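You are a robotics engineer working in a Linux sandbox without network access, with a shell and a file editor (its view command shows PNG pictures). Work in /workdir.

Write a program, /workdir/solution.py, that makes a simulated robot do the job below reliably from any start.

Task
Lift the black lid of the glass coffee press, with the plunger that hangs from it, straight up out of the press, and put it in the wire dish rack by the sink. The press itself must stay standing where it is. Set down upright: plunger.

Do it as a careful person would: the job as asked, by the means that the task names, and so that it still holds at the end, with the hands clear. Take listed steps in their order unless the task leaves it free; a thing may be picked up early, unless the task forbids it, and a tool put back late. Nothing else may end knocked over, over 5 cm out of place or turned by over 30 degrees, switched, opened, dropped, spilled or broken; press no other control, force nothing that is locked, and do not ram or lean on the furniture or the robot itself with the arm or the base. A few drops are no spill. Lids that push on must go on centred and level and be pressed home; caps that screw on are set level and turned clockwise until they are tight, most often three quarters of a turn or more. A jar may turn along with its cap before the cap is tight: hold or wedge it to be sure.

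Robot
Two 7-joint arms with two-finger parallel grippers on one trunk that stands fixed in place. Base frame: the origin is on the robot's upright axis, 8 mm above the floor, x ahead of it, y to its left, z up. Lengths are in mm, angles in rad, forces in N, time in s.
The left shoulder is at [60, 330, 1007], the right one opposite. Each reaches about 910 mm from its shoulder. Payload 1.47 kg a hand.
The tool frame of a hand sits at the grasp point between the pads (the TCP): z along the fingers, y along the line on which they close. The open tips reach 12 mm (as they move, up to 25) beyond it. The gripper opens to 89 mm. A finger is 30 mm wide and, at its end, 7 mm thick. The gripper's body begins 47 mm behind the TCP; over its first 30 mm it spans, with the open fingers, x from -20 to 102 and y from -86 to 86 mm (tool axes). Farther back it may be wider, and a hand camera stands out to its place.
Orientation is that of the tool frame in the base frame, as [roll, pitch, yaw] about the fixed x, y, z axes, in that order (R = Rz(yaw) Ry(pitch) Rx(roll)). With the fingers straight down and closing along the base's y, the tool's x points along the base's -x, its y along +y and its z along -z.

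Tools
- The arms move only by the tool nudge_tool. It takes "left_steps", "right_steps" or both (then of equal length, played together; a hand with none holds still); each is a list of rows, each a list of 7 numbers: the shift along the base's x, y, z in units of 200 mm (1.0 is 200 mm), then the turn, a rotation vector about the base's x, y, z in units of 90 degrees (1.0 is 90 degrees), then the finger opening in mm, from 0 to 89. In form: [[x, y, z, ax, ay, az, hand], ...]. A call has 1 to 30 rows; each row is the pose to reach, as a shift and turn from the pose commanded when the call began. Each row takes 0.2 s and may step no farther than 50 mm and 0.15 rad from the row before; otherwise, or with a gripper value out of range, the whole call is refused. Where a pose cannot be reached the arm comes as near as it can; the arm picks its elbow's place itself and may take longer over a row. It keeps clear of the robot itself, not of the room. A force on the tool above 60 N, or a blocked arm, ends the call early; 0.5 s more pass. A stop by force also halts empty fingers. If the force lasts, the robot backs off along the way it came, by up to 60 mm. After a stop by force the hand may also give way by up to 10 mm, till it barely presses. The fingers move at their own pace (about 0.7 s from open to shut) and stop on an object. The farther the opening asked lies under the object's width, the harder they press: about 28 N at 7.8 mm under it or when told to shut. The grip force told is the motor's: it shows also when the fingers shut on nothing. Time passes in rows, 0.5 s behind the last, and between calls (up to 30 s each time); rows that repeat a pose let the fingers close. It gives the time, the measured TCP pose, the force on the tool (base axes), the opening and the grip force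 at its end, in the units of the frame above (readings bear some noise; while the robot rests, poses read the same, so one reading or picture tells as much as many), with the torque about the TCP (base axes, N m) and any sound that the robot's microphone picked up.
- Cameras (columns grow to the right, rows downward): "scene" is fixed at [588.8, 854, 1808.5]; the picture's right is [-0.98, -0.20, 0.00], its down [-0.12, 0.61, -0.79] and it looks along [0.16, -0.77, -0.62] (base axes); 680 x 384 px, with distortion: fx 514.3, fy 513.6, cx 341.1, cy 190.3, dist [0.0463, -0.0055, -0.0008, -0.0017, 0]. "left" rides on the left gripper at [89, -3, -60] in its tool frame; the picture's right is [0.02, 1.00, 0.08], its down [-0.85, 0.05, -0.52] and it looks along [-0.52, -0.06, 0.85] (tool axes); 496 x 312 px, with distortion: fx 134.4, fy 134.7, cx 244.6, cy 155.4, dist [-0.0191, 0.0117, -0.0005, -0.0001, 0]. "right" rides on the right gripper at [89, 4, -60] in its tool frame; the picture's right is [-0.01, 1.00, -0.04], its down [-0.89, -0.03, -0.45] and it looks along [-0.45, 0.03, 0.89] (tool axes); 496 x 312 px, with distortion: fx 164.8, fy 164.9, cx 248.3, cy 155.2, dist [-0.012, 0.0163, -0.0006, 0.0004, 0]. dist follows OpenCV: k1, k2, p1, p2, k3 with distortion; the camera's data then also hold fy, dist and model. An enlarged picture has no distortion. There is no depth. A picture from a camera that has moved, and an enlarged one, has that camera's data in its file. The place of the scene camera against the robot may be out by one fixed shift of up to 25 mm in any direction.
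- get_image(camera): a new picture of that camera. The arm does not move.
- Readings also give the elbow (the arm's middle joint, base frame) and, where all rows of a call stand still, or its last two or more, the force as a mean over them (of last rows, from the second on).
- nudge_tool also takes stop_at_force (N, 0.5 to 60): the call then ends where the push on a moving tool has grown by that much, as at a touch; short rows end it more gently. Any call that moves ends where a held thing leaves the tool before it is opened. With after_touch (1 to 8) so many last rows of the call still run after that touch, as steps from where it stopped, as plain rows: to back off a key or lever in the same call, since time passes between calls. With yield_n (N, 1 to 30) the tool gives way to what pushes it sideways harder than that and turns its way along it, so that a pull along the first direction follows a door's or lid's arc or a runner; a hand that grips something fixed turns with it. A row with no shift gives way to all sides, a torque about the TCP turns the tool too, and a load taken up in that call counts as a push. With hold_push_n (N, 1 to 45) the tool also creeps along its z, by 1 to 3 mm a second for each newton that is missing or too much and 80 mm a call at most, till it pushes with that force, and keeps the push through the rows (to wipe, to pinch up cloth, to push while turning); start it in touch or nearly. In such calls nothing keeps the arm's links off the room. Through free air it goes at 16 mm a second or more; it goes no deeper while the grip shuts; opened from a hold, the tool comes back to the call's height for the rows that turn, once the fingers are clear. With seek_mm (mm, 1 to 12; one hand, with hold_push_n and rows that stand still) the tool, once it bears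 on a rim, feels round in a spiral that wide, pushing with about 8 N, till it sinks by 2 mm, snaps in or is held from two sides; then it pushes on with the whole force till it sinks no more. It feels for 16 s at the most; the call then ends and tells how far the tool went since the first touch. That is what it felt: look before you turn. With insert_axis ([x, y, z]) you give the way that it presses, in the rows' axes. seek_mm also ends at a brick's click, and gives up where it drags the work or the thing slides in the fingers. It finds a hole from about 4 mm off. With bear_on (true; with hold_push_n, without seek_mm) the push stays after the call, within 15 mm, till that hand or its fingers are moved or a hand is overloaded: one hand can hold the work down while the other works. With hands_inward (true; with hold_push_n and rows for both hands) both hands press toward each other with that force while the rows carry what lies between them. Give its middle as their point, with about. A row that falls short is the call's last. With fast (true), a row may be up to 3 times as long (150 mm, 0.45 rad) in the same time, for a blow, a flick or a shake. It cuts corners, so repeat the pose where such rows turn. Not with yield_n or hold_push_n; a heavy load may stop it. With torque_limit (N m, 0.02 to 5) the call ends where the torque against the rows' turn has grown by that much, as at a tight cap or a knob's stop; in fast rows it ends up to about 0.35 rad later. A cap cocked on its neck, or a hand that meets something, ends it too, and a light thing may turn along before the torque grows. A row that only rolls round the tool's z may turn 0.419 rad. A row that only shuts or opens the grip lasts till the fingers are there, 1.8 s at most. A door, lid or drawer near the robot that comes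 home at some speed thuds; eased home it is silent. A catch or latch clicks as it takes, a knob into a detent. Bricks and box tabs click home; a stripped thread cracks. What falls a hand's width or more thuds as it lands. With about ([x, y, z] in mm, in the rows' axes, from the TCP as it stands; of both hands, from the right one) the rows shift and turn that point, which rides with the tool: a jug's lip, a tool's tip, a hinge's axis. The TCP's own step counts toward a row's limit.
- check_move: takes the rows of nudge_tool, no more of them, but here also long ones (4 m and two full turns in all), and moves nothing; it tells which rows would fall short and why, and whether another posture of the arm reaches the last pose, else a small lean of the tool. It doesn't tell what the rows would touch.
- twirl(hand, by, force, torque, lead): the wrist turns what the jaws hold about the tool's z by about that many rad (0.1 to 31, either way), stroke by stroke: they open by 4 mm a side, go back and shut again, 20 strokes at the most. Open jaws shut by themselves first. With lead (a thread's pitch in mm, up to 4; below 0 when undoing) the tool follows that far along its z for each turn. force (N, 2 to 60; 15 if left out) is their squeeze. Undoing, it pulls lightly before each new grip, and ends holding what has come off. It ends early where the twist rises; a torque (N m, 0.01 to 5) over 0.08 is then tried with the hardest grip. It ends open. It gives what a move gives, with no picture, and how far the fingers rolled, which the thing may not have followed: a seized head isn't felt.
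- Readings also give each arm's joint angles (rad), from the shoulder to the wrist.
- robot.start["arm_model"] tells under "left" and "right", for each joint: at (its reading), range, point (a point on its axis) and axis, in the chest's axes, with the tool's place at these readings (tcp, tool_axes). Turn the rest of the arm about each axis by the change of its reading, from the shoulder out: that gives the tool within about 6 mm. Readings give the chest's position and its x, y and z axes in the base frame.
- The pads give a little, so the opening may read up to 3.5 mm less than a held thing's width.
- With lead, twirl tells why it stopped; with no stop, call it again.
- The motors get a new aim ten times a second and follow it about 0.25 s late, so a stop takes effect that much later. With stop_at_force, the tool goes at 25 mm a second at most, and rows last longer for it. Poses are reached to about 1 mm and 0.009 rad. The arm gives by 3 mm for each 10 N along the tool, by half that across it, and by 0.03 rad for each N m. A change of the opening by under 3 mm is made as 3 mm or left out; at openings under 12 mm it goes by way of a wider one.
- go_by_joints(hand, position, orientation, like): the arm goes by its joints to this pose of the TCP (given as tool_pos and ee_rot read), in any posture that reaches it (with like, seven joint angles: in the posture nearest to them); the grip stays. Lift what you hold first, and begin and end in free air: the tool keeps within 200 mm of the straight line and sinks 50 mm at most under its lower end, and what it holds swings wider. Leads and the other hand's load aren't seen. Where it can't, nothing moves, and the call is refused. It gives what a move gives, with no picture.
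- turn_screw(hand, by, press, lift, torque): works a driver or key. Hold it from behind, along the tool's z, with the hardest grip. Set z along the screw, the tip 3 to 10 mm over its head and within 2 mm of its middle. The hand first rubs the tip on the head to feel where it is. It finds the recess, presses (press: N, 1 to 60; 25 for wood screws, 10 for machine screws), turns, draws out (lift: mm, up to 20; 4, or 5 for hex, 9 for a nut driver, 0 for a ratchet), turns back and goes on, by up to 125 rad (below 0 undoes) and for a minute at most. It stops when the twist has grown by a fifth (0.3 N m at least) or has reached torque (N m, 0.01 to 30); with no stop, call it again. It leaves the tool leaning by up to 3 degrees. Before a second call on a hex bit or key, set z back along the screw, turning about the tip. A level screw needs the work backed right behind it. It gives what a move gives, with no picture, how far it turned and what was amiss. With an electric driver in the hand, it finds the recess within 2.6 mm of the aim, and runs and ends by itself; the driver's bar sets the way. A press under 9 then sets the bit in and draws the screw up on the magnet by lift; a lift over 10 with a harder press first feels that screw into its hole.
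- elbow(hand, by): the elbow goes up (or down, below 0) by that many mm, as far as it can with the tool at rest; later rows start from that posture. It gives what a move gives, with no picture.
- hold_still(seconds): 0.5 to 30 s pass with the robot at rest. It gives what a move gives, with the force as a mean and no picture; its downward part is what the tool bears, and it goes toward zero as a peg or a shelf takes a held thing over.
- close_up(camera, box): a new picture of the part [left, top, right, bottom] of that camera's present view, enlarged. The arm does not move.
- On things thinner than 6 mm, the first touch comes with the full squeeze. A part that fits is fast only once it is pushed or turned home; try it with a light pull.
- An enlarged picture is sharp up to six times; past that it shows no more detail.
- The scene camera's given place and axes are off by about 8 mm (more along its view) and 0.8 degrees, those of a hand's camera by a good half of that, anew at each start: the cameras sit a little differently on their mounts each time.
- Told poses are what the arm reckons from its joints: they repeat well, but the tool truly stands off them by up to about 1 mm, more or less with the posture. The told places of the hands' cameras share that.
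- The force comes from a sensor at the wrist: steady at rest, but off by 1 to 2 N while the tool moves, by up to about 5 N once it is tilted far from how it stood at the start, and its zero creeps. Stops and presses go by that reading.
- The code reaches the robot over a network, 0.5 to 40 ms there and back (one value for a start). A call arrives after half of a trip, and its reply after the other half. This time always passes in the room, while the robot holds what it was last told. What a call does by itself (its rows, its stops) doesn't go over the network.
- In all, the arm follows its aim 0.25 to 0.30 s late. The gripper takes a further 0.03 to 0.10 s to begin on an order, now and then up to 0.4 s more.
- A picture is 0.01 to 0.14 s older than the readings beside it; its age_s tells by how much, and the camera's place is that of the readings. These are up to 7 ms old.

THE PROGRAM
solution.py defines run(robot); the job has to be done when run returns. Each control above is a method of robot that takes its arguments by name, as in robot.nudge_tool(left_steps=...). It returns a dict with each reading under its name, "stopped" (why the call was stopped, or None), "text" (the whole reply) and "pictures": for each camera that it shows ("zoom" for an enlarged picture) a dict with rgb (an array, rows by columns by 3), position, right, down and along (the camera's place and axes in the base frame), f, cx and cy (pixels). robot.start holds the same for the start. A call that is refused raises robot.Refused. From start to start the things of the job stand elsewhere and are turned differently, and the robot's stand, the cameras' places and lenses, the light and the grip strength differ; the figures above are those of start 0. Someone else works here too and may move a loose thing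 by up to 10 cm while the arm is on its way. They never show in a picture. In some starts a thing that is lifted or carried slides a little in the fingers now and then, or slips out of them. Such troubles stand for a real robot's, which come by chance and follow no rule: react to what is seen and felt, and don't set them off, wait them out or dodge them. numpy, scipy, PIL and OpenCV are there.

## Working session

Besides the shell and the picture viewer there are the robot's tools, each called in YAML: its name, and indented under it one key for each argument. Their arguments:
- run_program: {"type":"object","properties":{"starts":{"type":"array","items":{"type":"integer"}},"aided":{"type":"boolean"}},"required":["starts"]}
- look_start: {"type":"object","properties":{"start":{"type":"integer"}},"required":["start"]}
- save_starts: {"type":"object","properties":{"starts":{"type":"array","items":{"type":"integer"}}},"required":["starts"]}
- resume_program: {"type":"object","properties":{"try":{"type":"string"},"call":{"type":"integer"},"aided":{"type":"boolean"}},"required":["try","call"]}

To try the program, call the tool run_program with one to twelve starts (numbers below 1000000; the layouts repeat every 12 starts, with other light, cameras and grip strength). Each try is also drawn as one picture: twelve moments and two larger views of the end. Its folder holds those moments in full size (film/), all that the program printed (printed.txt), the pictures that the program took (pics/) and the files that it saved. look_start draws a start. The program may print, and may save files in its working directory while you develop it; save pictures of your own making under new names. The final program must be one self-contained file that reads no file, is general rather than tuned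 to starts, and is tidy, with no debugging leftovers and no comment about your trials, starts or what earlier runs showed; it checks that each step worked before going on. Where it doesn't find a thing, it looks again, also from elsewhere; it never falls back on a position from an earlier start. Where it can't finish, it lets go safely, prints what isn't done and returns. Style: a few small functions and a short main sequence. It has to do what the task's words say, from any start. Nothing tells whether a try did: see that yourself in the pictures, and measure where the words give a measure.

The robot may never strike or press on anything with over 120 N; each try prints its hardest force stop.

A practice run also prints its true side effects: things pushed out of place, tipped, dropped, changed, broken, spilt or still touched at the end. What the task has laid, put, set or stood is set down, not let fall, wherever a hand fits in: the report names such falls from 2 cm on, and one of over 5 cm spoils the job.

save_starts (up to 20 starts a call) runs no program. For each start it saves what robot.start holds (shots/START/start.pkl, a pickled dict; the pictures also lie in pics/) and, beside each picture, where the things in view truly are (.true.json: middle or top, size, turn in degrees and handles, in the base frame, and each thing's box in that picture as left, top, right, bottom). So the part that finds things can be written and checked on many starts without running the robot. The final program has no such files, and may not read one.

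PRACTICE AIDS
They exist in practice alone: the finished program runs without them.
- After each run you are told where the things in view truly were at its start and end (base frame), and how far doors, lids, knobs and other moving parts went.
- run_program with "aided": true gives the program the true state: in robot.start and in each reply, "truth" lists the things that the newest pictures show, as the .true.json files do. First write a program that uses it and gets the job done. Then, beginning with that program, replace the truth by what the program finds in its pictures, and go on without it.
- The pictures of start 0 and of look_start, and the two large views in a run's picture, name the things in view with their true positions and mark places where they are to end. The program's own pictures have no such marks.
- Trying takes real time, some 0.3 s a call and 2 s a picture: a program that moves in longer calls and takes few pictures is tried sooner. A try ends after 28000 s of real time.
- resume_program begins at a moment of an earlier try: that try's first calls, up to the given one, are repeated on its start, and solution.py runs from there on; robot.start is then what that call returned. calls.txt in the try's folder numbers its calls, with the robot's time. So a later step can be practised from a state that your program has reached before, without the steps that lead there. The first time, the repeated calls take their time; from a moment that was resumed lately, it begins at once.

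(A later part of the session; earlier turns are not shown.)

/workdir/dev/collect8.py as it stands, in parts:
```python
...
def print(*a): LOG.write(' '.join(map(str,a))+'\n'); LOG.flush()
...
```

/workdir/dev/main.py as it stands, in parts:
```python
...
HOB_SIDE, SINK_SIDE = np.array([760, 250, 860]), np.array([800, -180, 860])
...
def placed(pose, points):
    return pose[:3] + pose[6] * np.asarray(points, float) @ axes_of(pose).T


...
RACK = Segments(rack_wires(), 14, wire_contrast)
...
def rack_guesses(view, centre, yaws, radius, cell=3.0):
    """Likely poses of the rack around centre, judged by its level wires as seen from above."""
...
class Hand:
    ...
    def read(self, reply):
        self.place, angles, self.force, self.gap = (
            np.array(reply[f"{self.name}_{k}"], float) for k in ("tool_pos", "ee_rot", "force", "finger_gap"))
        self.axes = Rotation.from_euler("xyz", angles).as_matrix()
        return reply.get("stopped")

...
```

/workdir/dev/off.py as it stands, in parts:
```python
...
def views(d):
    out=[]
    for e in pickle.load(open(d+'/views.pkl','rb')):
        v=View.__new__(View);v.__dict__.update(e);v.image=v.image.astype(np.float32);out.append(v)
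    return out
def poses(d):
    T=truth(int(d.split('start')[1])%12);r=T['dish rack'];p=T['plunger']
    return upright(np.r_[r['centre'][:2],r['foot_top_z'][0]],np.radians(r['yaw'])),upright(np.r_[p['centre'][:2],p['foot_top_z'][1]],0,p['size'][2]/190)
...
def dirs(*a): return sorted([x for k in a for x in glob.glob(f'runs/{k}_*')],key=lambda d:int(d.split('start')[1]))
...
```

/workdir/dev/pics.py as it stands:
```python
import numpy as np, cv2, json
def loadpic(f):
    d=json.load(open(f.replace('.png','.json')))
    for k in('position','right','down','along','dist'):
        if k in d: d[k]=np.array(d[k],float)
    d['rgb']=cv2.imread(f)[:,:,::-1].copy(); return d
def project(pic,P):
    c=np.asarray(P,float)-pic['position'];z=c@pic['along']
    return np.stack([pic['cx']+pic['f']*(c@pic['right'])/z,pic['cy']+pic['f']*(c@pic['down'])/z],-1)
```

run_program:
  starts: [1000,1001,1002,1003,1004,1005,1006,1007,1008,1009,1010,1011]

```text
start 1000: the program ran to its end; ended at 77 s after 56 calls; force stops 0; side effects: none; picture: runs/013_start1000/film.png
truly, at the start (base frame, mm): plunger middle [739.0, 218.0, 1001.0], turned -90.0 degrees; dish rack middle [816.0, -192.0, 920.0], turned -174.0 degrees; coffee press middle [739.0, 191.0, 964.0], turned -90.0 degrees
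truly, at the end (base frame, mm): plunger middle [782.0, -127.0, 991.0], turned -112.0 degrees; dish rack middle [816.0, -192.0, 920.0], turned -174.0 degrees; coffee press middle [738.0, 192.0, 964.0], turned -90.0 degrees; cooker back left knob middle [542.0, 421.0, 814.0], turned to 180.0 degrees (shut 180.0, open 0.0); cooker back right knob middle [542.0, 330.0, 814.0], turned to 180.0 degrees (shut 180.0, open 0.0); cooker front left knob middle [542.0, 512.0, 814.0], turned to 180.0 degrees (shut 180.0, open 0.0); cooker front right knob middle [543.0, 239.0, 814.0], turned to 180.0 degrees (shut 180.0, open 0.0); cooker oven dial middle [543.0, 147.0, 814.0], turned to 0.0 degrees (shut 0.0, open 260.0)
truly, parts that move: cooker back left knob turns from 180 (shut) to 0 (open) degrees: 180 at the start, 180 to 180 on the way, 180 at the end; cooker back right knob turns from 180 (shut) to 0 (open) degrees: 180 at the start, 180 to 180 on the way, 180 at the end; cooker front left knob turns from 180 (shut) to 0 (open) degrees: 180 at the start, 180 to 180 on the way, 180 at the end; cooker front right knob turns from 180 (shut) to 0 (open) degrees: 180 at the start, 180 to 180 on the way, 180 at the end; cooker oven dial turns from 0 (shut) to 260 (open) degrees: 0 at the start, 0 to 0 on the way, 0 at the end
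Starting over: the knob is not between the fingers.
Done: the plunger stands upright in the dish rack.

start 1001: the program ran to its end; ended at 53 s after 38 calls; force stops 0; side effects: none; picture: runs/013_start1001/film.png
truly, at the start (base frame, mm): plunger middle [758.0, 256.0, 983.0], turned -81.0 degrees; dish rack middle [895.0, -201.0, 909.0], turned 107.0 degrees; coffee press middle [762.0, 231.0, 948.0], turned -81.0 degrees
truly, at the end (base frame, mm): plunger middle [819.0, -100.0, 974.0], turned -104.0 degrees; dish rack middle [895.0, -201.0, 909.0], turned 107.0 degrees; coffee press middle [762.0, 231.0, 948.0], turned -81.0 degrees; cooker back right knob middle [567.0, 349.0, 803.0], turned to 180.0 degrees (shut 180.0, open 0.0); cooker back left knob middle [562.0, 440.0, 803.0], turned to 180.0 degrees (shut 180.0, open 0.0); cooker front right knob middle [572.0, 257.0, 803.0], turned to 180.0 degrees (shut 180.0, open 0.0); cooker front left knob middle [557.0, 531.0, 803.0], turned to 180.0 degrees (shut 180.0, open 0.0); cooker oven dial middle [577.0, 166.0, 803.0], turned to -0.0 degrees (shut 0.0, open 260.0)
truly, parts that move: cooker back right knob turns from 180 (shut) to 0 (open) degrees: 180 at the start, 180 to 180 on the way, 180 at the end; cooker back left knob turns from 180 (shut) to 0 (open) degrees: 180 at the start, 180 to 180 on the way, 180 at the end; cooker front right knob turns from 180 (shut) to 0 (open) degrees: 180 at the start, 180 to 180 on the way, 180 at the end; cooker front left knob turns from 180 (shut) to 0 (open) degrees: 180 at the start, 180 to 180 on the way, 180 at the end; cooker oven dial turns from 0 (shut) to 260 (open) degrees: -0 at the start, -0 to -0 on the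 way, -0 at the end
Done: the plunger stands upright in the dish rack.

start 1002: the program ran to its end; ended at 57 s after 38 calls; force stops 0; side effects: none; picture: runs/013_start1002/film.png
truly, at the start (base frame, mm): plunger middle [689.0, 256.0, 989.0], turned -93.0 degrees; dish rack middle [787.0, -179.0, 913.0], turned 22.0 degrees; coffee press middle [688.0, 230.0, 953.0], turned -93.0 degrees
truly, at the end (base frame, mm): plunger middle [709.0, -279.0, 980.0], turned -130.0 degrees; dish rack middle [787.0, -179.0, 913.0], turned 22.0 degrees; coffee press middle [688.0, 230.0, 954.0], turned -93.0 degrees; cooker back right knob middle [507.0, 368.0, 807.0], turned to 180.0 degrees (shut 180.0, open 0.0); cooker back left knob middle [507.0, 459.0, 807.0], turned to 180.0 degrees (shut 180.0, open 0.0); cooker front right knob middle [507.0, 277.0, 807.0], turned to 180.0 degrees (shut 180.0, open 0.0); cooker front left knob middle [508.0, 550.0, 807.0], turned to 180.0 degrees (shut 180.0, open 0.0); cooker oven dial middle [506.0, 185.0, 807.0], turned to -0.0 degrees (shut 0.0, open 260.0)
truly, parts that move: cooker back right knob turns from 180 (shut) to 0 (open) degrees: 180 at the start, 180 to 180 on the way, 180 at the end; cooker back left knob turns from 180 (shut) to 0 (open) degrees: 180 at the start, 180 to 180 on the way, 180 at the end; cooker front right knob turns from 180 (shut) to 0 (open) degrees: 180 at the start, 180 to 180 on the way, 180 at the end; cooker front left knob turns from 180 (shut) to 0 (open) degrees: 180 at the start, 180 to 180 on the way, 180 at the end; cooker oven dial turns from 0 (shut) to 260 (open) degrees: -0 at the start, -0 to -0 on the way, -0 at the end; galley sink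 tap spout turns from 0 (shut) to 60 (open) degrees: 0 at the start, 0 to 0 on the way, 0 at the end
Done: the plunger stands upright in the dish rack.

start 1003: the program ran to its end; ended at 55 s after 38 calls; force stops 0; side effects: none; picture: runs/013_start1003/film.png
truly, at the start (base frame, mm): plunger middle [732.0, 176.0, 988.0], turned -86.0 degrees; dish rack middle [765.0, -210.0, 916.0], turned 91.0 degrees; coffee press middle [733.0, 151.0, 954.0], turned -86.0 degrees
truly, at the end (base frame, mm): plunger middle [835.0, -110.0, 980.0], turned -103.0 degrees; dish rack middle [765.0, -210.0, 916.0], turned 91.0 degrees; coffee press middle [734.0, 151.0, 954.0], turned -86.0 degrees; cooker back left knob middle [561.0, 415.0, 810.0], turned to 180.0 degrees (shut 180.0, open 0.0); cooker back right knob middle [558.0, 323.0, 810.0], turned to 180.0 degrees (shut 180.0, open 0.0); cooker front left knob middle [565.0, 506.0, 810.0], turned to 180.0 degrees (shut 180.0, open 0.0); cooker front right knob middle [555.0, 232.0, 810.0], turned to 180.0 degrees (shut 180.0, open 0.0); cooker oven dial middle [551.0, 141.0, 810.0], turned to 0.0 degrees (shut 0.0, open 260.0)
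truly, parts that move: cooker back left knob turns from 180 (shut) to 0 (open) degrees: 180 at the start, 180 to 180 on the way, 180 at the end; cooker back right knob turns from 180 (shut) to 0 (open) degrees: 180 at the start, 180 to 180 on the way, 180 at the end; cooker front left knob turns from 180 (shut) to 0 (open) degrees: 180 at the start, 180 to 180 on the way, 180 at the end; cooker front right knob turns from 180 (shut) to 0 (open) degrees: 180 at the start, 180 to 180 on the way, 180 at the end; cooker oven dial turns from 0 (shut) to 260 (open) degrees: 0 at the start, 0 to 0 on the way, 0 at the end
Done: the plunger stands upright in the dish rack.

start 1004: the program ran to its end; ended at 52 s after 38 calls; force stops 0; side effects: none; picture: runs/013_start1004/film.png
truly, at the start (base frame, mm): plunger middle [711.0, 224.0, 982.0], turned -101.0 degrees; dish rack middle [818.0, -231.0, 911.0], turned -175.0 degrees; coffee press middle [706.0, 200.0, 948.0], turned -101.0 degrees
truly, at the end (base frame, mm): plunger middle [788.0, -168.0, 974.0], turned -130.0 degrees; dish rack middle [818.0, -231.0, 911.0], turned -175.0 degrees; coffee press middle [706.0, 200.0, 948.0], turned -101.0 degrees; cooker back right knob middle [540.0, 358.0, 805.0], turned to 180.0 degrees (shut 180.0, open 0.0); cooker back left knob middle [546.0, 450.0, 805.0], turned to 180.0 degrees (shut 180.0, open 0.0); cooker front right knob middle [534.0, 267.0, 805.0], turned to 180.0 degrees (shut 180.0, open 0.0); cooker front left knob middle [551.0, 541.0, 805.0], turned to 180.0 degrees (shut 180.0, open 0.0); cooker oven dial middle [529.0, 176.0, 805.0], turned to 0.0 degrees (shut 0.0, open 260.0)
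truly, parts that move: cooker back right knob turns from 180 (shut) to 0 (open) degrees: 180 at the start, 180 to 180 on the way, 180 at the end; cooker back left knob turns from 180 (shut) to 0 (open) degrees: 180 at the start, 180 to 180 on the way, 180 at the end; cooker front right knob turns from 180 (shut) to 0 (open) degrees: 180 at the start, 180 to 180 on the way, 180 at the end; cooker front left knob turns from 180 (shut) to 0 (open) degrees: 180 at the start, 180 to 180 on the way, 180 at the end; cooker oven dial turns from 0 (shut) to 260 (open) degrees: 0 at the start, 0 to 0 on the way, 0 at the end
Done: the plunger stands upright in the dish rack.

start 1005: the program ran to its end; ended at 77 s after 56 calls; force stops 0; side effects: none; picture: runs/013_start1005/film.png
truly, at the start (base frame, mm): plunger middle [704.0, 201.0, 989.0], turned -96.0 degrees; dish rack middle [722.0, -253.0, 913.0], turned 176.0 degrees; coffee press middle [701.0, 176.0, 954.0], turned -96.0 degrees
truly, at the end (base frame, mm): plunger middle [696.0, -184.0, 980.0], turned -122.0 degrees; dish rack middle [722.0, -253.0, 913.0], turned 176.0 degrees; coffee press middle [701.0, 176.0, 954.0], turned -96.0 degrees; cooker back left knob middle [527.0, 430.0, 807.0], turned to 180.0 degrees (shut 180.0, open 0.0); cooker back right knob middle [523.0, 338.0, 807.0], turned to 180.0 degrees (shut 180.0, open 0.0); cooker front left knob middle [531.0, 521.0, 807.0], turned to 180.0 degrees (shut 180.0, open 0.0); cooker front right knob middle [518.0, 247.0, 807.0], turned to 180.0 degrees (shut 180.0, open 0.0); cooker oven dial middle [514.0, 156.0, 807.0], turned to -0.0 degrees (shut 0.0, open 260.0)
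truly, parts that move: cooker back left knob turns from 180 (shut) to 0 (open) degrees: 180 at the start, 180 to 180 on the way, 180 at the end; cooker back right knob turns from 180 (shut) to 0 (open) degrees: 180 at the start, 180 to 180 on the way, 180 at the end; cooker front left knob turns from 180 (shut) to 0 (open) degrees: 180 at the start, 180 to 180 on the way, 180 at the end; cooker front right knob turns from 180 (shut) to 0 (open) degrees: 180 at the start, 180 to 180 on the way, 180 at the end; cooker oven dial turns from 0 (shut) to 260 (open) degrees: -0 at the start, -0 to -0 on the way, -0 at the end
Starting over: the knob is not between the fingers.
Done: the plunger stands upright in the dish rack.

start 1006: the program ran to its end; ended at 69 s after 95 calls; force stops 0; side effects: coffee press lid was dropped, not set down; picture: runs/013_start1006/film.png
truly, at the start (base frame, mm): plunger middle [724.0, 223.0, 998.0], turned -92.0 degrees; dish rack middle [853.0, -192.0, 920.0], turned -154.0 degrees; coffee press middle [723.0, 196.0, 962.0], turned -92.0 degrees
truly, at the end (base frame, mm): plunger middle [940.0, -104.0, 955.0], turned 97.0 degrees; dish rack middle [853.0, -193.0, 920.0], turned -154.0 degrees; coffee press middle [723.0, 196.0, 962.0], turned -92.0 degrees; cooker back right knob middle [541.0, 320.0, 814.0], turned to 180.0 degrees (shut 180.0, open 0.0); cooker front right knob middle [547.0, 229.0, 814.0], turned to 180.0 degrees (shut 180.0, open 0.0); cooker back left knob middle [535.0, 411.0, 814.0], turned to 180.0 degrees (shut 180.0, open 0.0); cooker oven dial middle [553.0, 138.0, 814.0], turned to 0.0 degrees (shut 0.0, open 260.0); cooker front left knob middle [529.0, 502.0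, 814.0], turned to 180.0 degrees (shut 180.0, open 0.0)
truly, parts that move: cooker back left knob turns from 180 (shut) to 0 (open) degrees: 180 at the start, 180 to 180 on the way, 180 at the end; cooker back right knob turns from 180 (shut) to 0 (open) degrees: 180 at the start, 180 to 180 on the way, 180 at the end; cooker front left knob turns from 180 (shut) to 0 (open) degrees: 180 at the start, 180 to 180 on the way, 180 at the end; cooker front right knob turns from 180 (shut) to 0 (open) degrees: 180 at the start, 180 to 180 on the way, 180 at the end; cooker oven dial turns from 0 (shut) to 260 (open) degrees: 0 at the start, 0 to 0 on the way, 0 at the end
Starting over: the knob is not between the fingers.
Not done: the plunger was not seen standing in the dish rack; the plunger was not found standing.

start 1007: the program ran to its end; ended at 79 s after 56 calls; force stops 0; side effects: none; picture: runs/013_start1007/film.png
truly, at the start (base frame, mm): plunger middle [754.0, 282.0, 991.0], turned -96.0 degrees; dish rack middle [855.0, -82.0, 911.0], turned -11.0 degrees; coffee press middle [751.0, 256.0, 954.0], turned -96.0 degrees
truly, at the end (base frame, mm): plunger middle [810.0, -144.0, 981.0], turned -124.0 degrees; dish rack middle [855.0, -82.0, 911.0], turned -11.0 degrees; coffee press middle [751.0, 257.0, 954.0], turned -96.0 degrees; cooker back right knob middle [551.0, 414.0, 805.0], turned to 180.0 degrees (shut 180.0, open 0.0); cooker front right knob middle [559.0, 323.0, 805.0], turned to 180.0 degrees (shut 180.0, open 0.0); cooker back left knob middle [543.0, 505.0, 805.0], turned to 180.0 degrees (shut 180.0, open 0.0); cooker oven dial middle [567.0, 232.0, 805.0], turned to -0.0 degrees (shut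 0.0, open 260.0); cooker front left knob middle [535.0, 595.0, 805.0], turned to 180.0 degrees (shut 180.0, open 0.0)
truly, parts that move: cooker back right knob turns from 180 (shut) to 0 (open) degrees: 180 at the start, 180 to 180 on the way, 180 at the end; cooker front right knob turns from 180 (shut) to 0 (open) degrees: 180 at the start, 180 to 180 on the way, 180 at the end; cooker back left knob turns from 180 (shut) to 0 (open) degrees: 180 at the start, 180 to 180 on the way, 180 at the end; cooker oven dial turns from 0 (shut) to 260 (open) degrees: -0 at the start, -0 to -0 on the way, -0 at the end; cooker front left knob turns from 180 (shut) to 0 (open) degrees: 180 at the start, 180 to 180 on the way, 180 at the end
Starting over: the knob is not between the fingers.
Done: the plunger stands upright in the dish rack.

start 1008: the program ran to its end; ended at 54 s after 38 calls; force stops 0; side effects: none; picture: runs/013_start1008/film.png
truly, at the start (base frame, mm): plunger middle [749.0, 195.0, 977.0], turned -99.0 degrees; dish rack middle [869.0, -185.0, 905.0], turned -13.0 degrees; coffee press middle [745.0, 170.0, 943.0], turned -99.0 degrees
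truly, at the end (base frame, mm): plunger middle [761.0, -224.0, 969.0], turned -127.0 degrees; dish rack middle [869.0, -185.0, 905.0], turned -13.0 degrees; coffee press middle [745.0, 170.0, 943.0], turned -99.0 degrees; cooker back left knob middle [551.0, 416.0, 799.0], turned to 180.0 degrees (shut 180.0, open 0.0); cooker back right knob middle [554.0, 324.0, 799.0], turned to 180.0 degrees (shut 180.0, open 0.0); cooker front left knob middle [548.0, 507.0, 799.0], turned to 180.0 degrees (shut 180.0, open 0.0); cooker front right knob middle [557.0, 233.0, 799.0], turned to 180.0 degrees (shut 180.0, open 0.0); cooker oven dial middle [560.0, 142.0, 799.0], turned to 0.0 degrees (shut 0.0, open 260.0)
truly, parts that move: cooker back left knob turns from 180 (shut) to 0 (open) degrees: 180 at the start, 180 to 180 on the way, 180 at the end; cooker back right knob turns from 180 (shut) to 0 (open) degrees: 180 at the start, 180 to 180 on the way, 180 at the end; cooker front left knob turns from 180 (shut) to 0 (open) degrees: 180 at the start, 180 to 180 on the way, 180 at the end; cooker front right knob turns from 180 (shut) to 0 (open) degrees: 180 at the start, 180 to 180 on the way, 180 at the end; cooker oven dial turns from 0 (shut) to 260 (open) degrees: 0 at the start, 0 to 0 on the way, 0 at the end
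Done: the plunger stands upright in the dish rack.

start 1009: the program ran to its end; ended at 54 s after 38 calls; force stops 0; side effects: none; picture: runs/013_start1009/film.png
truly, at the start (base frame, mm): plunger middle [726.0, 233.0, 984.0], turned -105.0 degrees; dish rack middle [871.0, -155.0, 907.0], turned 26.0 degrees; coffee press middle [719.0, 208.0, 948.0], turned -105.0 degrees
truly, at the end (base frame, mm): plunger middle [867.0, -235.0, 974.0], turned -138.0 degrees; dish rack middle [871.0, -155.0, 907.0], turned 26.0 degrees; coffee press middle [719.0, 208.0, 948.0], turned -105.0 degrees; cooker back left knob middle [536.0, 433.0, 801.0], turned to 180.0 degrees (shut 180.0, open 0.0); cooker back right knob middle [543.0, 342.0, 801.0], turned to 180.0 degrees (shut 180.0, open 0.0); cooker front left knob middle [530.0, 524.0, 801.0], turned to 180.0 degrees (shut 180.0, open 0.0); cooker front right knob middle [549.0, 250.0, 801.0], turned to 180.0 degrees (shut 180.0, open 0.0); cooker oven dial middle [555.0, 159.0, 801.0], turned to -0.0 degrees (shut 0.0, open 260.0)
truly, parts that move: cooker back left knob turns from 180 (shut) to 0 (open) degrees: 180 at the start, 180 to 180 on the way, 180 at the end; cooker back right knob turns from 180 (shut) to 0 (open) degrees: 180 at the start, 180 to 180 on the way, 180 at the end; cooker front left knob turns from 180 (shut) to 0 (open) degrees: 180 at the start, 180 to 180 on the way, 180 at the end; cooker front right knob turns from 180 (shut) to 0 (open) degrees: 180 at the start, 180 to 180 on the way, 180 at the end; cooker oven dial turns from 0 (shut) to 260 (open) degrees: -0 at the start, -0 to -0 on the way, -0 at the end; galley sink tap spout turns from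 0 (shut) to 60 (open) degrees: 0 at the start, 0 to 0 on the way, 0 at the end
Done: the plunger stands upright in the dish rack.

start 1010: the program ran to its end; ended at 51 s after 38 calls; force stops 0; side effects: none; picture: runs/013_start1010/film.png
truly, at the start (base frame, mm): plunger middle [737.0, 179.0, 983.0], turned -106.0 degrees; dish rack middle [862.0, -180.0, 908.0], turned 1.0 degrees; coffee press middle [730.0, 154.0, 948.0], turned -106.0 degrees
truly, at the end (base frame, mm): plunger middle [828.0, -249.0, 974.0], turned -136.0 degrees; dish rack middle [862.0, -180.0, 908.0], turned 1.0 degrees; coffee press middle [729.0, 154.0, 948.0], turned -106.0 degrees; cooker back left knob middle [540.0, 416.0, 802.0], turned to 180.0 degrees (shut 180.0, open 0.0); cooker back right knob middle [542.0, 324.0, 802.0], turned to 180.0 degrees (shut 180.0, open 0.0); cooker front left knob middle [539.0, 507.0, 802.0], turned to 180.0 degrees (shut 180.0, open 0.0); cooker front right knob middle [544.0, 233.0, 802.0], turned to 180.0 degrees (shut 180.0, open 0.0); cooker oven dial middle [546.0, 142.0, 802.0], turned to 0.0 degrees (shut 0.0, open 260.0)
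truly, parts that move: cooker back left knob turns from 180 (shut) to 0 (open) degrees: 180 at the start, 180 to 180 on the way, 180 at the end; cooker back right knob turns from 180 (shut) to 0 (open) degrees: 180 at the start, 180 to 180 on the way, 180 at the end; cooker front left knob turns from 180 (shut) to 0 (open) degrees: 180 at the start, 180 to 180 on the way, 180 at the end; cooker front right knob turns from 180 (shut) to 0 (open) degrees: 180 at the start, 180 to 180 on the way, 180 at the end; cooker oven dial turns from 0 (shut) to 260 (open) degrees: 0 at the start, 0 to 0 on the way, 0 at the end; galley sink tap spout turns from 0 (shut) to 60 (open) degrees: 0 at the start, 0 to 0 on the way, 0 at the end
Done: the plunger stands upright in the dish rack.

start 1011: the program ran to its end; ended at 54 s after 38 calls; force stops 0; side effects: none; picture: runs/013_start1011/film.png
truly, at the start (base frame, mm): plunger middle [739.0, 308.0, 987.0], turned -100.0 degrees; dish rack middle [887.0, -80.0, 911.0], turned 97.0 degrees; coffee press middle [734.0, 282.0, 951.0], turned -100.0 degrees
truly, at the end (base frame, mm): plunger middle [817.0, 31.0, 978.0], turned -120.0 degrees; dish rack middle [887.0, -80.0, 911.0], turned 97.0 degrees; coffee press middle [734.0, 282.0, 951.0], turned -100.0 degrees; cooker back right knob middle [536.0, 424.0, 805.0], turned to 180.0 degrees (shut 180.0, open 0.0); cooker front right knob middle [546.0, 333.0, 805.0], turned to 180.0 degrees (shut 180.0, open 0.0); cooker back left knob middle [527.0, 515.0, 805.0], turned to 180.0 degrees (shut 180.0, open 0.0); cooker oven dial middle [555.0, 242.0, 805.0], turned to -0.0 degrees (shut 0.0, open 260.0); cooker front left knob middle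 [518.0, 605.0, 805.0], turned to 180.0 degrees (shut 180.0, open 0.0)
truly, parts that move: cooker back right knob turns from 180 (shut) to 0 (open) degrees: 180 at the start, 180 to 180 on the way, 180 at the end; cooker front right knob turns from 180 (shut) to 0 (open) degrees: 180 at the start, 180 to 180 on the way, 180 at the end; cooker back left knob turns from 180 (shut) to 0 (open) degrees: 180 at the start, 180 to 180 on the way, 180 at the end; cooker oven dial turns from 0 (shut) to 260 (open) degrees: -0 at the start, -0 to -0 on the way, -0 at the end; cooker front left knob turns from 180 (shut) to 0 (open) degrees: 180 at the start, 180 to 180 on the way, 180 at the end
Done: the plunger stands upright in the dish rack.
```

```bash
cd /workdir && python3 dev/rep.py 013 | cut -c1-250; grep 'left the\|heard' runs/013_*/log.txt | cut -c1-200 | head
```

```text
1000(4) R 3,0,-3 (74) L(89,78) N -1,1,1 (63) O 0,-1 (69) W -0.8 R 1,0,-2 (73) L(84,78) N -1,1,1 (69) O 0,0 (67) W 1.4 H -2 0.2d (50) R2 2,2,1 (58) D 1 R 3,0,-3 (70) L(86,86) c 67
1001(5) R -2,0,-2 (80) L(83,71) N -2,0,2 (60) O 2,0 (47) W 0.4 H -3 0.3d (45) R2 0,0,0 (64) D 3 R -1,1,-1 (76) L(87,88) c 75
1002(6) R -1,0,4 (76) L(83,77) N 1,-1,-1 (54) O 3,5 (35) W 1.1 H 4 -0.0d (41) R2 1,-1,1 (62) D -2 R -1,-1,5 (69) L(97,90) c 92
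1003(7) R -1,0,0 (80) L(82,89) N -2,-2,1 (55) O 6,3 (33) W 1.4 H 2 0.4d (48) R2 4,1,2 (62) D -2 R -1,0,1 (79) L(83,87) c 63
1004(8) R 2,-3,-3 (70) L(89,90) N 2,1,-4 (52) O 1,4 (35) W 1.2 H -7 1.9d (43) R2 2,1,-4 (58) D 4 R 2,-4,-4 (68) L(95,88) c 71
1005(9) R -1,1,1 (65) L(88,90) N -1,0,2 (46) O 1,1 (77) W 2.5 R 0,1,1 (63) L(90,90) N -1,1,2 (45) O 1,0 (82) W 2.6 H -11 -1.3d (57) R2 1,-1,2 (54) D 10 R 0,1,0 (63) L(76,88) c 77
1006(10) R -2,0,-3 (71) L(89,77) N -2,-2,3 (47) O 1,1 (67) W 2.8 R -3,0,-2 (72) L(44,9) L(36,22) L(39,12) L(33,20) L(45,3) L(38,17) L(35,18) L(26,9) L(35,20) L(51,0) L(30,11) L(33,20) L(64,0) L(37,32) L(38,30) L(24,17) L(40,22) L(33,29) L(35,19) L(33
1007(11) R -2,0,-4 (70) L(93,83) N -2,-1,1 (62) O 1,1 (55) W 2.6 R -2,-1,-4 (71) L(92,85) N -2,-1,1 (62) O 1,0 (57) W 2.5 H -2 -0.1d (47) R2 -2,0,0 (54) D 2 R -2,-1,-4 (67) L(97,91) c 81
1008(0) R -1,3,-5 (74) L(82,75) N -2,0,1 (59) O 2,-1 (51) W 1.9 H 0 0.1d (43) R2 4,3,-3 (68) D 2 R -1,2,-4 (68) L(97,88) c 76
1009(1) R 0,2,0 (73) L(88,79) N -2,-1,1 (60) O 1,0 (78) W 1.6 H 1 1.1d (44) R2 -1,-2,4 (67) D -2 R 0,3,0 (73) L(99,92) c 74
1010(2) R -3,4,4 (70) L(82,78) N -2,0,2 (61) O 2,0 (83) W 1.5 H -3 0.7d (50) R2 0,1,1 (63) D 5 R -3,5,4 (71) L(98,84) c 58
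1011(3) R 0,-1,0 (76) L(91,78) N -2,0,1 (62) O 1,0 (56) W 1.0 H 6 0.1d (48) R2 -1,-2,1 (66) D -0 R 0,-1,0 (74) L(81,95) c 80
R [-0.5  0.5 -0.8] [1.6 1.8 2.8]
N [-1.3 -0.1  0.9] [1.2 1.  1.4]
R2 [0.9 0.2 0.4] [1.8 1.6 2.2]
runs/013_start1000/log.txt:    left t 25.7 [ 730.7  220.5 1172.1] F [-2.1 -0.2  1. ] gap 14.7 0.1 stopped in row 5 (left hand): the held thing left the tool; the commanded pose is now the measured one
runs/013_start1005/log.txt:    left t 25.2 [ 695.6  203.  1158.1] F [ 0.5  0.6 -0.3] gap 15.1 0.1 stopped in row 5 (left hand): the held thing left the tool; the commanded pose is now the measured one
runs/013_start1006/log.txt:    left t 29.6 [ 751.2   66.6 1270. ] F [-1.  -0.9  0.3] gap 14.7 0.1 stopped in row 8 (left hand): the held thing left the tool; the commanded pose is now the measured one
runs/013_start1007/log.txt:    left t 25.1 [ 744.3  282.7 1168.5] F [ 0.6  0.  -1.2] gap 14.8 0.1 stopped in row 5 (left hand): the held thing left the tool; the commanded pose is now the measured one
```

View /workdir/runs/013_start1006/film.png

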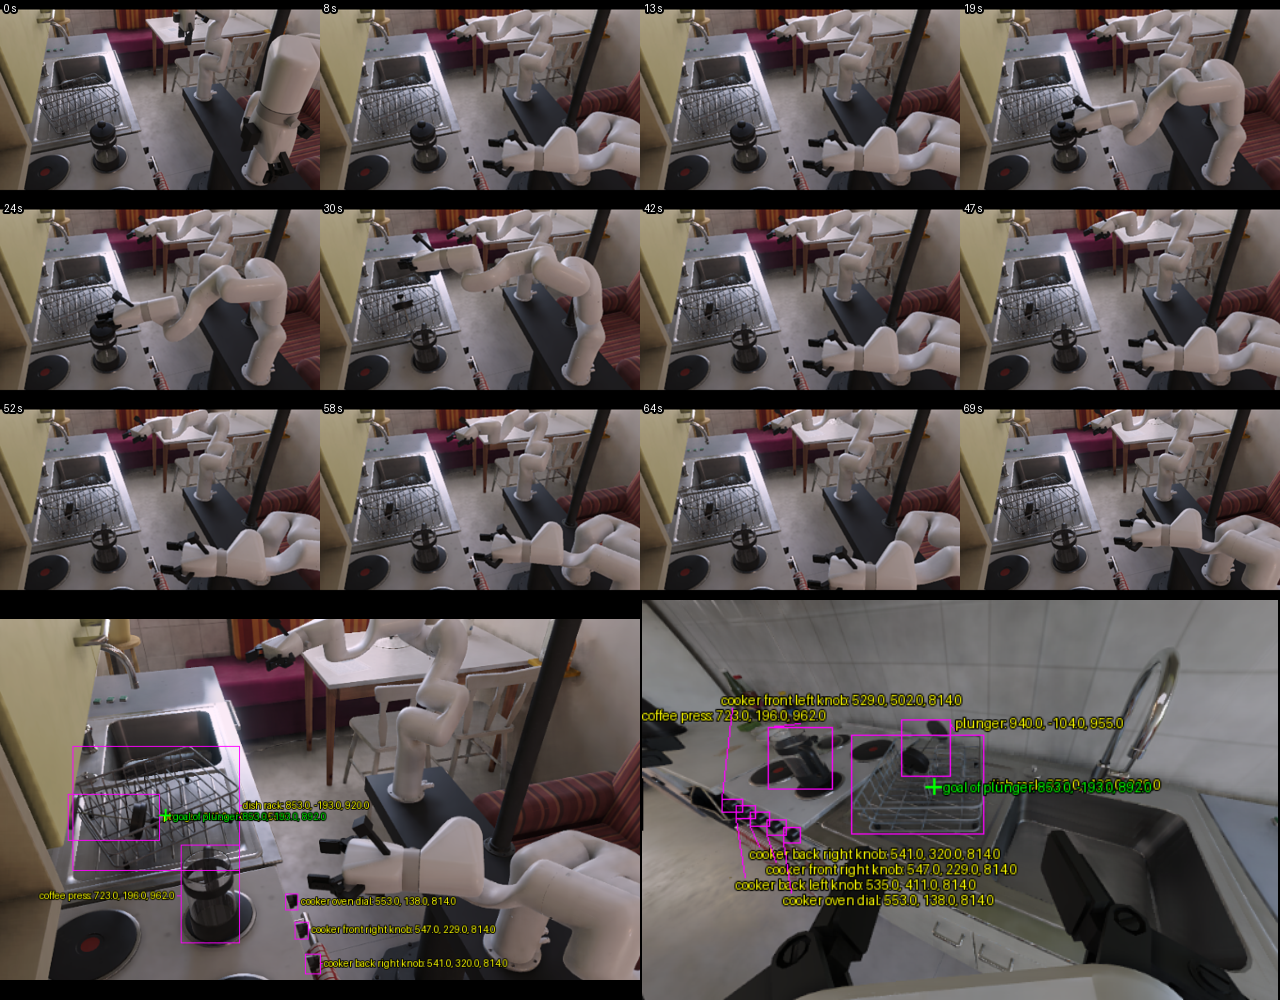

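```bash
cd /workdir; for s in 1000 1005 1006 1007; do echo $s; sed -n '/^over/,/left the tool/p' runs/013_start$s/log.txt | sed '/left the tool/q' | tail -n +3 | cut -c1-105; done; grep -o 'heard:[a-z ]*' runs/013_*/log.txt
```

```text
1000
    left t 22.3 [ 730.8  220.2 1093.9] F [-1.8 -0.5  1.4] gap 31.2 28.3  
    left t 24.3 [ 731.1  220.5 1113.9] F [-2.  -0.5  1.9] gap 31.2 28.0  
load -0.8
    left t 25.7 [ 730.7  220.5 1172.1] F [-2.1 -0.2  1. ] gap 14.7 0.1 stopped in row 5 (left hand): the 
1005
    left t 21.9 [ 695.6  203.  1077.5] F [ 0.1  0.5 -0.3] gap 30.0 27.5  
    left t 23.9 [ 695.8  203.  1097.4] F [ 0.1  0.5 -2.6] gap 30.0 27.9  
load 2.5
    left t 25.2 [ 695.6  203.  1158.1] F [ 0.5  0.6 -0.3] gap 15.1 0.1 stopped in row 5 (left hand): the 
1006
    left t 22.4 [ 714.7  223.2 1091. ] F [-0.6 -0.7  0.5] gap 30.9 28.1  
    left t 24.3 [ 715.   223.2 1110.1] F [-0.8 -0.7 -2.5] gap 30.9 27.9  
load 2.8
    left t 27.3 [ 714.7  223.  1269.4] F [-1.2  0.  -2.7] gap 30.9 27.8  
    left t 29.6 [ 751.2   66.6 1270. ] F [-1.  -0.9  0.3] gap 14.7 0.1 stopped in row 8 (left hand): the 
1007
    left t 21.8 [ 744.3  283.3 1082.8] F [ 0.  -0.1 -0.9] gap 31.2 26.3  
    left t 23.8 [ 744.8  283.1 1101.4] F [ 0.3  0.3 -3.4] gap 31.2 25.7  
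load 2.6
    left t 25.1 [ 744.3  282.7 1168.5] F [ 0.6  0.  -1.2] gap 14.8 0.1 stopped in row 5 (left hand): the 
runs/013_start1006/log.txt:heard:thud
```

```bash
cd /workdir && sed -n '17,22p' runs/013_start1006/calls.txt | tr '\n' ';'; echo; sed -n '35,40p' runs/011_start2/calls.txt | tr '\n' ';'; cat > solution.py <<'E'
import numpy as np
def run(robot):
    r = robot.get_image(camera="scene")
    h = "left" if r["left_finger_gap"] < 60 else "right"
    for t in r["truth"]:
        if t["name"] == "plunger":
            print(h, r["t"], r[h + "_tool_pos"], t["centre"], t["foot_top_z"], "top above TCP", t["foot_top_z"][1] - r[h + "_tool_pos"][2])
    robot.get_image(camera=h)
E
```

```text
17 20.8 s nudge_tool;18 22.4 s nudge_tool;19 24.3 s nudge_tool;20 27.3 s nudge_tool;21 29.6 s nudge_tool;22 32.1 s nudge_tool;
35 39.9 s nudge_tool;36 41.2 s nudge_tool;37 43.1 s nudge_tool;38 46.1 s nudge_tool;39 48.4 s nudge_tool;40 51.5 s nudge_tool;
```

resume_program:
  try: "013_start1006"
  call: 20
  aided: true

```text
start 1006: the program crashed; ended at 27 s after 1 calls; force stops 0; side effects: coffee press lid is still touched; picture: runs/014_start1006/film.png
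truly, at the start (base frame, mm): plunger middle [724.0, 223.0, 998.0], turned -92.0 degrees; dish rack middle [853.0, -192.0, 920.0], turned -154.0 degrees; coffee press middle [723.0, 196.0, 962.0], turned -92.0 degrees
truly, at the end (base frame, mm): plunger middle [724.0, 223.0, 1161.0], turned -92.0 degrees; dish rack middle [853.0, -192.0, 920.0], turned -154.0 degrees; coffee press middle [723.0, 196.0, 962.0], turned -92.0 degrees
truly, parts that move: cooker back left knob turns from 180 (shut) to 0 (open) degrees: 180 at the start, 180 to 180 on the way, 180 at the end; cooker back right knob turns from 180 (shut) to 0 (open) degrees: 180 at the start, 180 to 180 on the way, 180 at the end; cooker front left knob turns from 180 (shut) to 0 (open) degrees: 180 at the start, 180 to 180 on the way, 180 at the end; cooker front right knob turns from 180 (shut) to 0 (open) degrees: 180 at the start, 180 to 180 on the way, 180 at the end; cooker oven dial turns from 0 (shut) to 260 (open) degrees: 0 at the start, 0 to 0 on the way, 0 at the end
Traceback (most recent call last):
  File "solution.py", line 4, in run
    h = "left" if r["left_finger_gap"] < 60 else "right"
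                  ~^^^^^^^^^^^^^^^^^^^
KeyError: 'left_finger_gap'
```

resume_program:
  try: "011_start2"
  call: 38
  aided: true

```text
start 2: the program crashed; ended at 46 s after 1 calls; force stops 0; side effects: coffee press lid is still touched; picture: runs/015_start2/film.png
truly, at the start (base frame, mm): plunger middle [737.0, 179.0, 983.0], turned -106.0 degrees; dish rack middle [862.0, -180.0, 908.0], turned 1.0 degrees; coffee press middle [730.0, 154.0, 948.0], turned -106.0 degrees
truly, at the end (base frame, mm): plunger middle [737.0, 178.0, 1152.0], turned -102.0 degrees; dish rack middle [862.0, -180.0, 908.0], turned 1.0 degrees; coffee press middle [730.0, 154.0, 948.0], turned -106.0 degrees; cooker back left knob middle [540.0, 416.0, 802.0], turned to 180.0 degrees (shut 180.0, open 0.0); cooker back right knob middle [542.0, 324.0, 802.0], turned to 180.0 degrees (shut 180.0, open 0.0); cooker front left knob middle [539.0, 507.0, 802.0], turned to 180.0 degrees (shut 180.0, open 0.0); cooker front right knob middle [544.0, 233.0, 802.0], turned to 180.0 degrees (shut 180.0, open 0.0); cooker oven dial middle [546.0, 142.0, 802.0], turned to 0.0 degrees (shut 0.0, open 260.0)
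truly, parts that move: cooker back left knob turns from 180 (shut) to 0 (open) degrees: 180 at the start, 180 to 180 on the way, 180 at the end; cooker back right knob turns from 180 (shut) to 0 (open) degrees: 180 at the start, 180 to 180 on the way, 180 at the end; cooker front left knob turns from 180 (shut) to 0 (open) degrees: 180 at the start, 180 to 180 on the way, 180 at the end; cooker front right knob turns from 180 (shut) to 0 (open) degrees: 180 at the start, 180 to 180 on the way, 180 at the end; cooker oven dial turns from 0 (shut) to 260 (open) degrees: 0 at the start, 0 to 0 on the way, 0 at the end
Traceback (most recent call last):
  File "solution.py", line 4, in run
    h = "left" if r["left_finger_gap"] < 60 else "right"
                  ~^^^^^^^^^^^^^^^^^^^
KeyError: 'left_finger_gap'
```

resume_program:
  try: "011_start2"
  call: 39
  aided: true

```text
start 2: the program crashed; ended at 48 s after 1 calls; force stops 0; side effects: coffee press lid is still touched; picture: runs/016_start2/film.png
truly, at the start (base frame, mm): plunger middle [737.0, 179.0, 983.0], turned -106.0 degrees; dish rack middle [862.0, -180.0, 908.0], turned 1.0 degrees; coffee press middle [730.0, 154.0, 948.0], turned -106.0 degrees
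truly, at the end (base frame, mm): plunger middle [771.0, 23.0, 1149.0], turned -111.0 degrees; dish rack middle [862.0, -180.0, 908.0], turned 1.0 degrees; coffee press middle [730.0, 154.0, 948.0], turned -106.0 degrees; cooker back left knob middle [540.0, 416.0, 802.0], turned to 180.0 degrees (shut 180.0, open 0.0); cooker back right knob middle [542.0, 324.0, 802.0], turned to 180.0 degrees (shut 180.0, open 0.0); cooker front left knob middle [539.0, 507.0, 802.0], turned to 180.0 degrees (shut 180.0, open 0.0); cooker front right knob middle [544.0, 233.0, 802.0], turned to 180.0 degrees (shut 180.0, open 0.0); cooker oven dial middle [546.0, 142.0, 802.0], turned to 0.0 degrees (shut 0.0, open 260.0)
truly, parts that move: cooker back left knob turns from 180 (shut) to 0 (open) degrees: 180 at the start, 180 to 180 on the way, 180 at the end; cooker back right knob turns from 180 (shut) to 0 (open) degrees: 180 at the start, 180 to 180 on the way, 180 at the end; cooker front left knob turns from 180 (shut) to 0 (open) degrees: 180 at the start, 180 to 180 on the way, 180 at the end; cooker front right knob turns from 180 (shut) to 0 (open) degrees: 180 at the start, 180 to 180 on the way, 180 at the end; cooker oven dial turns from 0 (shut) to 260 (open) degrees: 0 at the start, 0 to 0 on the way, 0 at the end
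Traceback (most recent call last):
  File "solution.py", line 4, in run
    h = "left" if r["left_finger_gap"] < 60 else "right"
                  ~^^^^^^^^^^^^^^^^^^^
KeyError: 'left_finger_gap'
```

```bash
cd /workdir && cp dev/main.py dev/main_v3.py && grep '^shares' runs/012_start206/log.txt; cat > dev/t21.py <<'E'
from off import *
bad=0
for d in dirs('009','010','011','012','013'):
    V=views(d);rt,pt=poses(d)
    L=open(d+'/log.txt').read().split('\n')
    idx=[];last=None
    for l in L:
        if l.startswith('    view'): last=int(l.split()[1])
        if l.startswith('rack ['): idx.append(last-2)
    out=[]
    for i in idx:
        G=rack_guesses(V[i],SINK_SIDE,np.radians(np.arange(0,180,2)),230)
        e=[np.abs(placed(g,RACK.points)-placed(rt,RACK.points)).max() for g in G]
        out.append(f'{np.argmin(e)}:{min(e):.0f}')
    print(d.split('start')[1],*out,end=' | ')
E
cd dev && cd .. && PYTHONPATH=dev python3 dev/t21.py
```

```text
shares [0.61 0.62] [0.71 0.64] [0.6  0.59] [0.49 0.53] [0.47 0.53]
shares [0.69 0.33] [0.54 0.31] [0.53 0.27] [0.54 0.35] [0.57 0.33] [0.7  0.36]
shares [0.57 0.6 ] [0.49 0.52] [0.54 0.58] [0.52 0.53] [0.47 0.54]Traceback (most recent call last):
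  File "/workdir/dev/t21.py", line 1, in <module>
    from off import *
  File "/workdir/dev/off.py", line 2, in <module>
    import main; from main import *; from mont import mont; from kin import truth
    ^^^^^^^^^^^
  File "/workdir/dev/main.py", line 9, in <module>
    import cv2
ModuleNotFoundError: No module named 'cv2'
```

```bash
cd /workdir && python3 dev/t21.py
```

```text
2 1:13 1:13 0:10 | 3 0:7 0:7 0:7 0:4 0:7 | 36 2:18 0:23 | 37 0:8 1:8 | 38 1:11 3:10 | 39 0:6 0:7 | 40 0:6 0:9 | 41 0:12 0:12 | 42 0:6 0:6 | 43 0:9 0:8 | 44 0:9 0:9 | 45 0:2 0:2 | 46 1:9 1:9 | 47 0:13 0:13 | 48 1:16 3:16 | 49 0:8 0:10 | 100 0:8 0:8 | 101 0:10 0:10 | 102 0:9 1:9 | 103 0:8 0:8 | 104 0:17 0:17 | 105 0:2 0:2 | 106 1:7 1:7 | 107 0:10 0:10 | 108 0:16 0:19 | 109 0:8 0:8 0:8 | 200 0:8 0:5 | 201 0:2 0:2 | 202 0:9 0:9 | 203 0:18 0:18 | 204 0:20 0:20 | 205 0:8 0:8 0:8 | 206 1:11 0:34 | 207 0:9 0:12 | 208 3:14 1:14 | 209 0:14 0:15 | 210 0:8 0:2 | 211 0:6 0:6 | 1000 0:6 0:5 0:5 | 1001 0:14 0:14 | 1002 0:2 0:2 | 1003 0:6 0:6 | 1004 0:11 0:11 | 1005 0:5 0:5 0:5 | 1006 0:5 1:5 | 1007 0:10 0:10 0:11 | 1008 4:15 1:24 | 1009 0:9 0:9 | 1010 0:14 2:11 | 1011 0:5 0:5 | 
```

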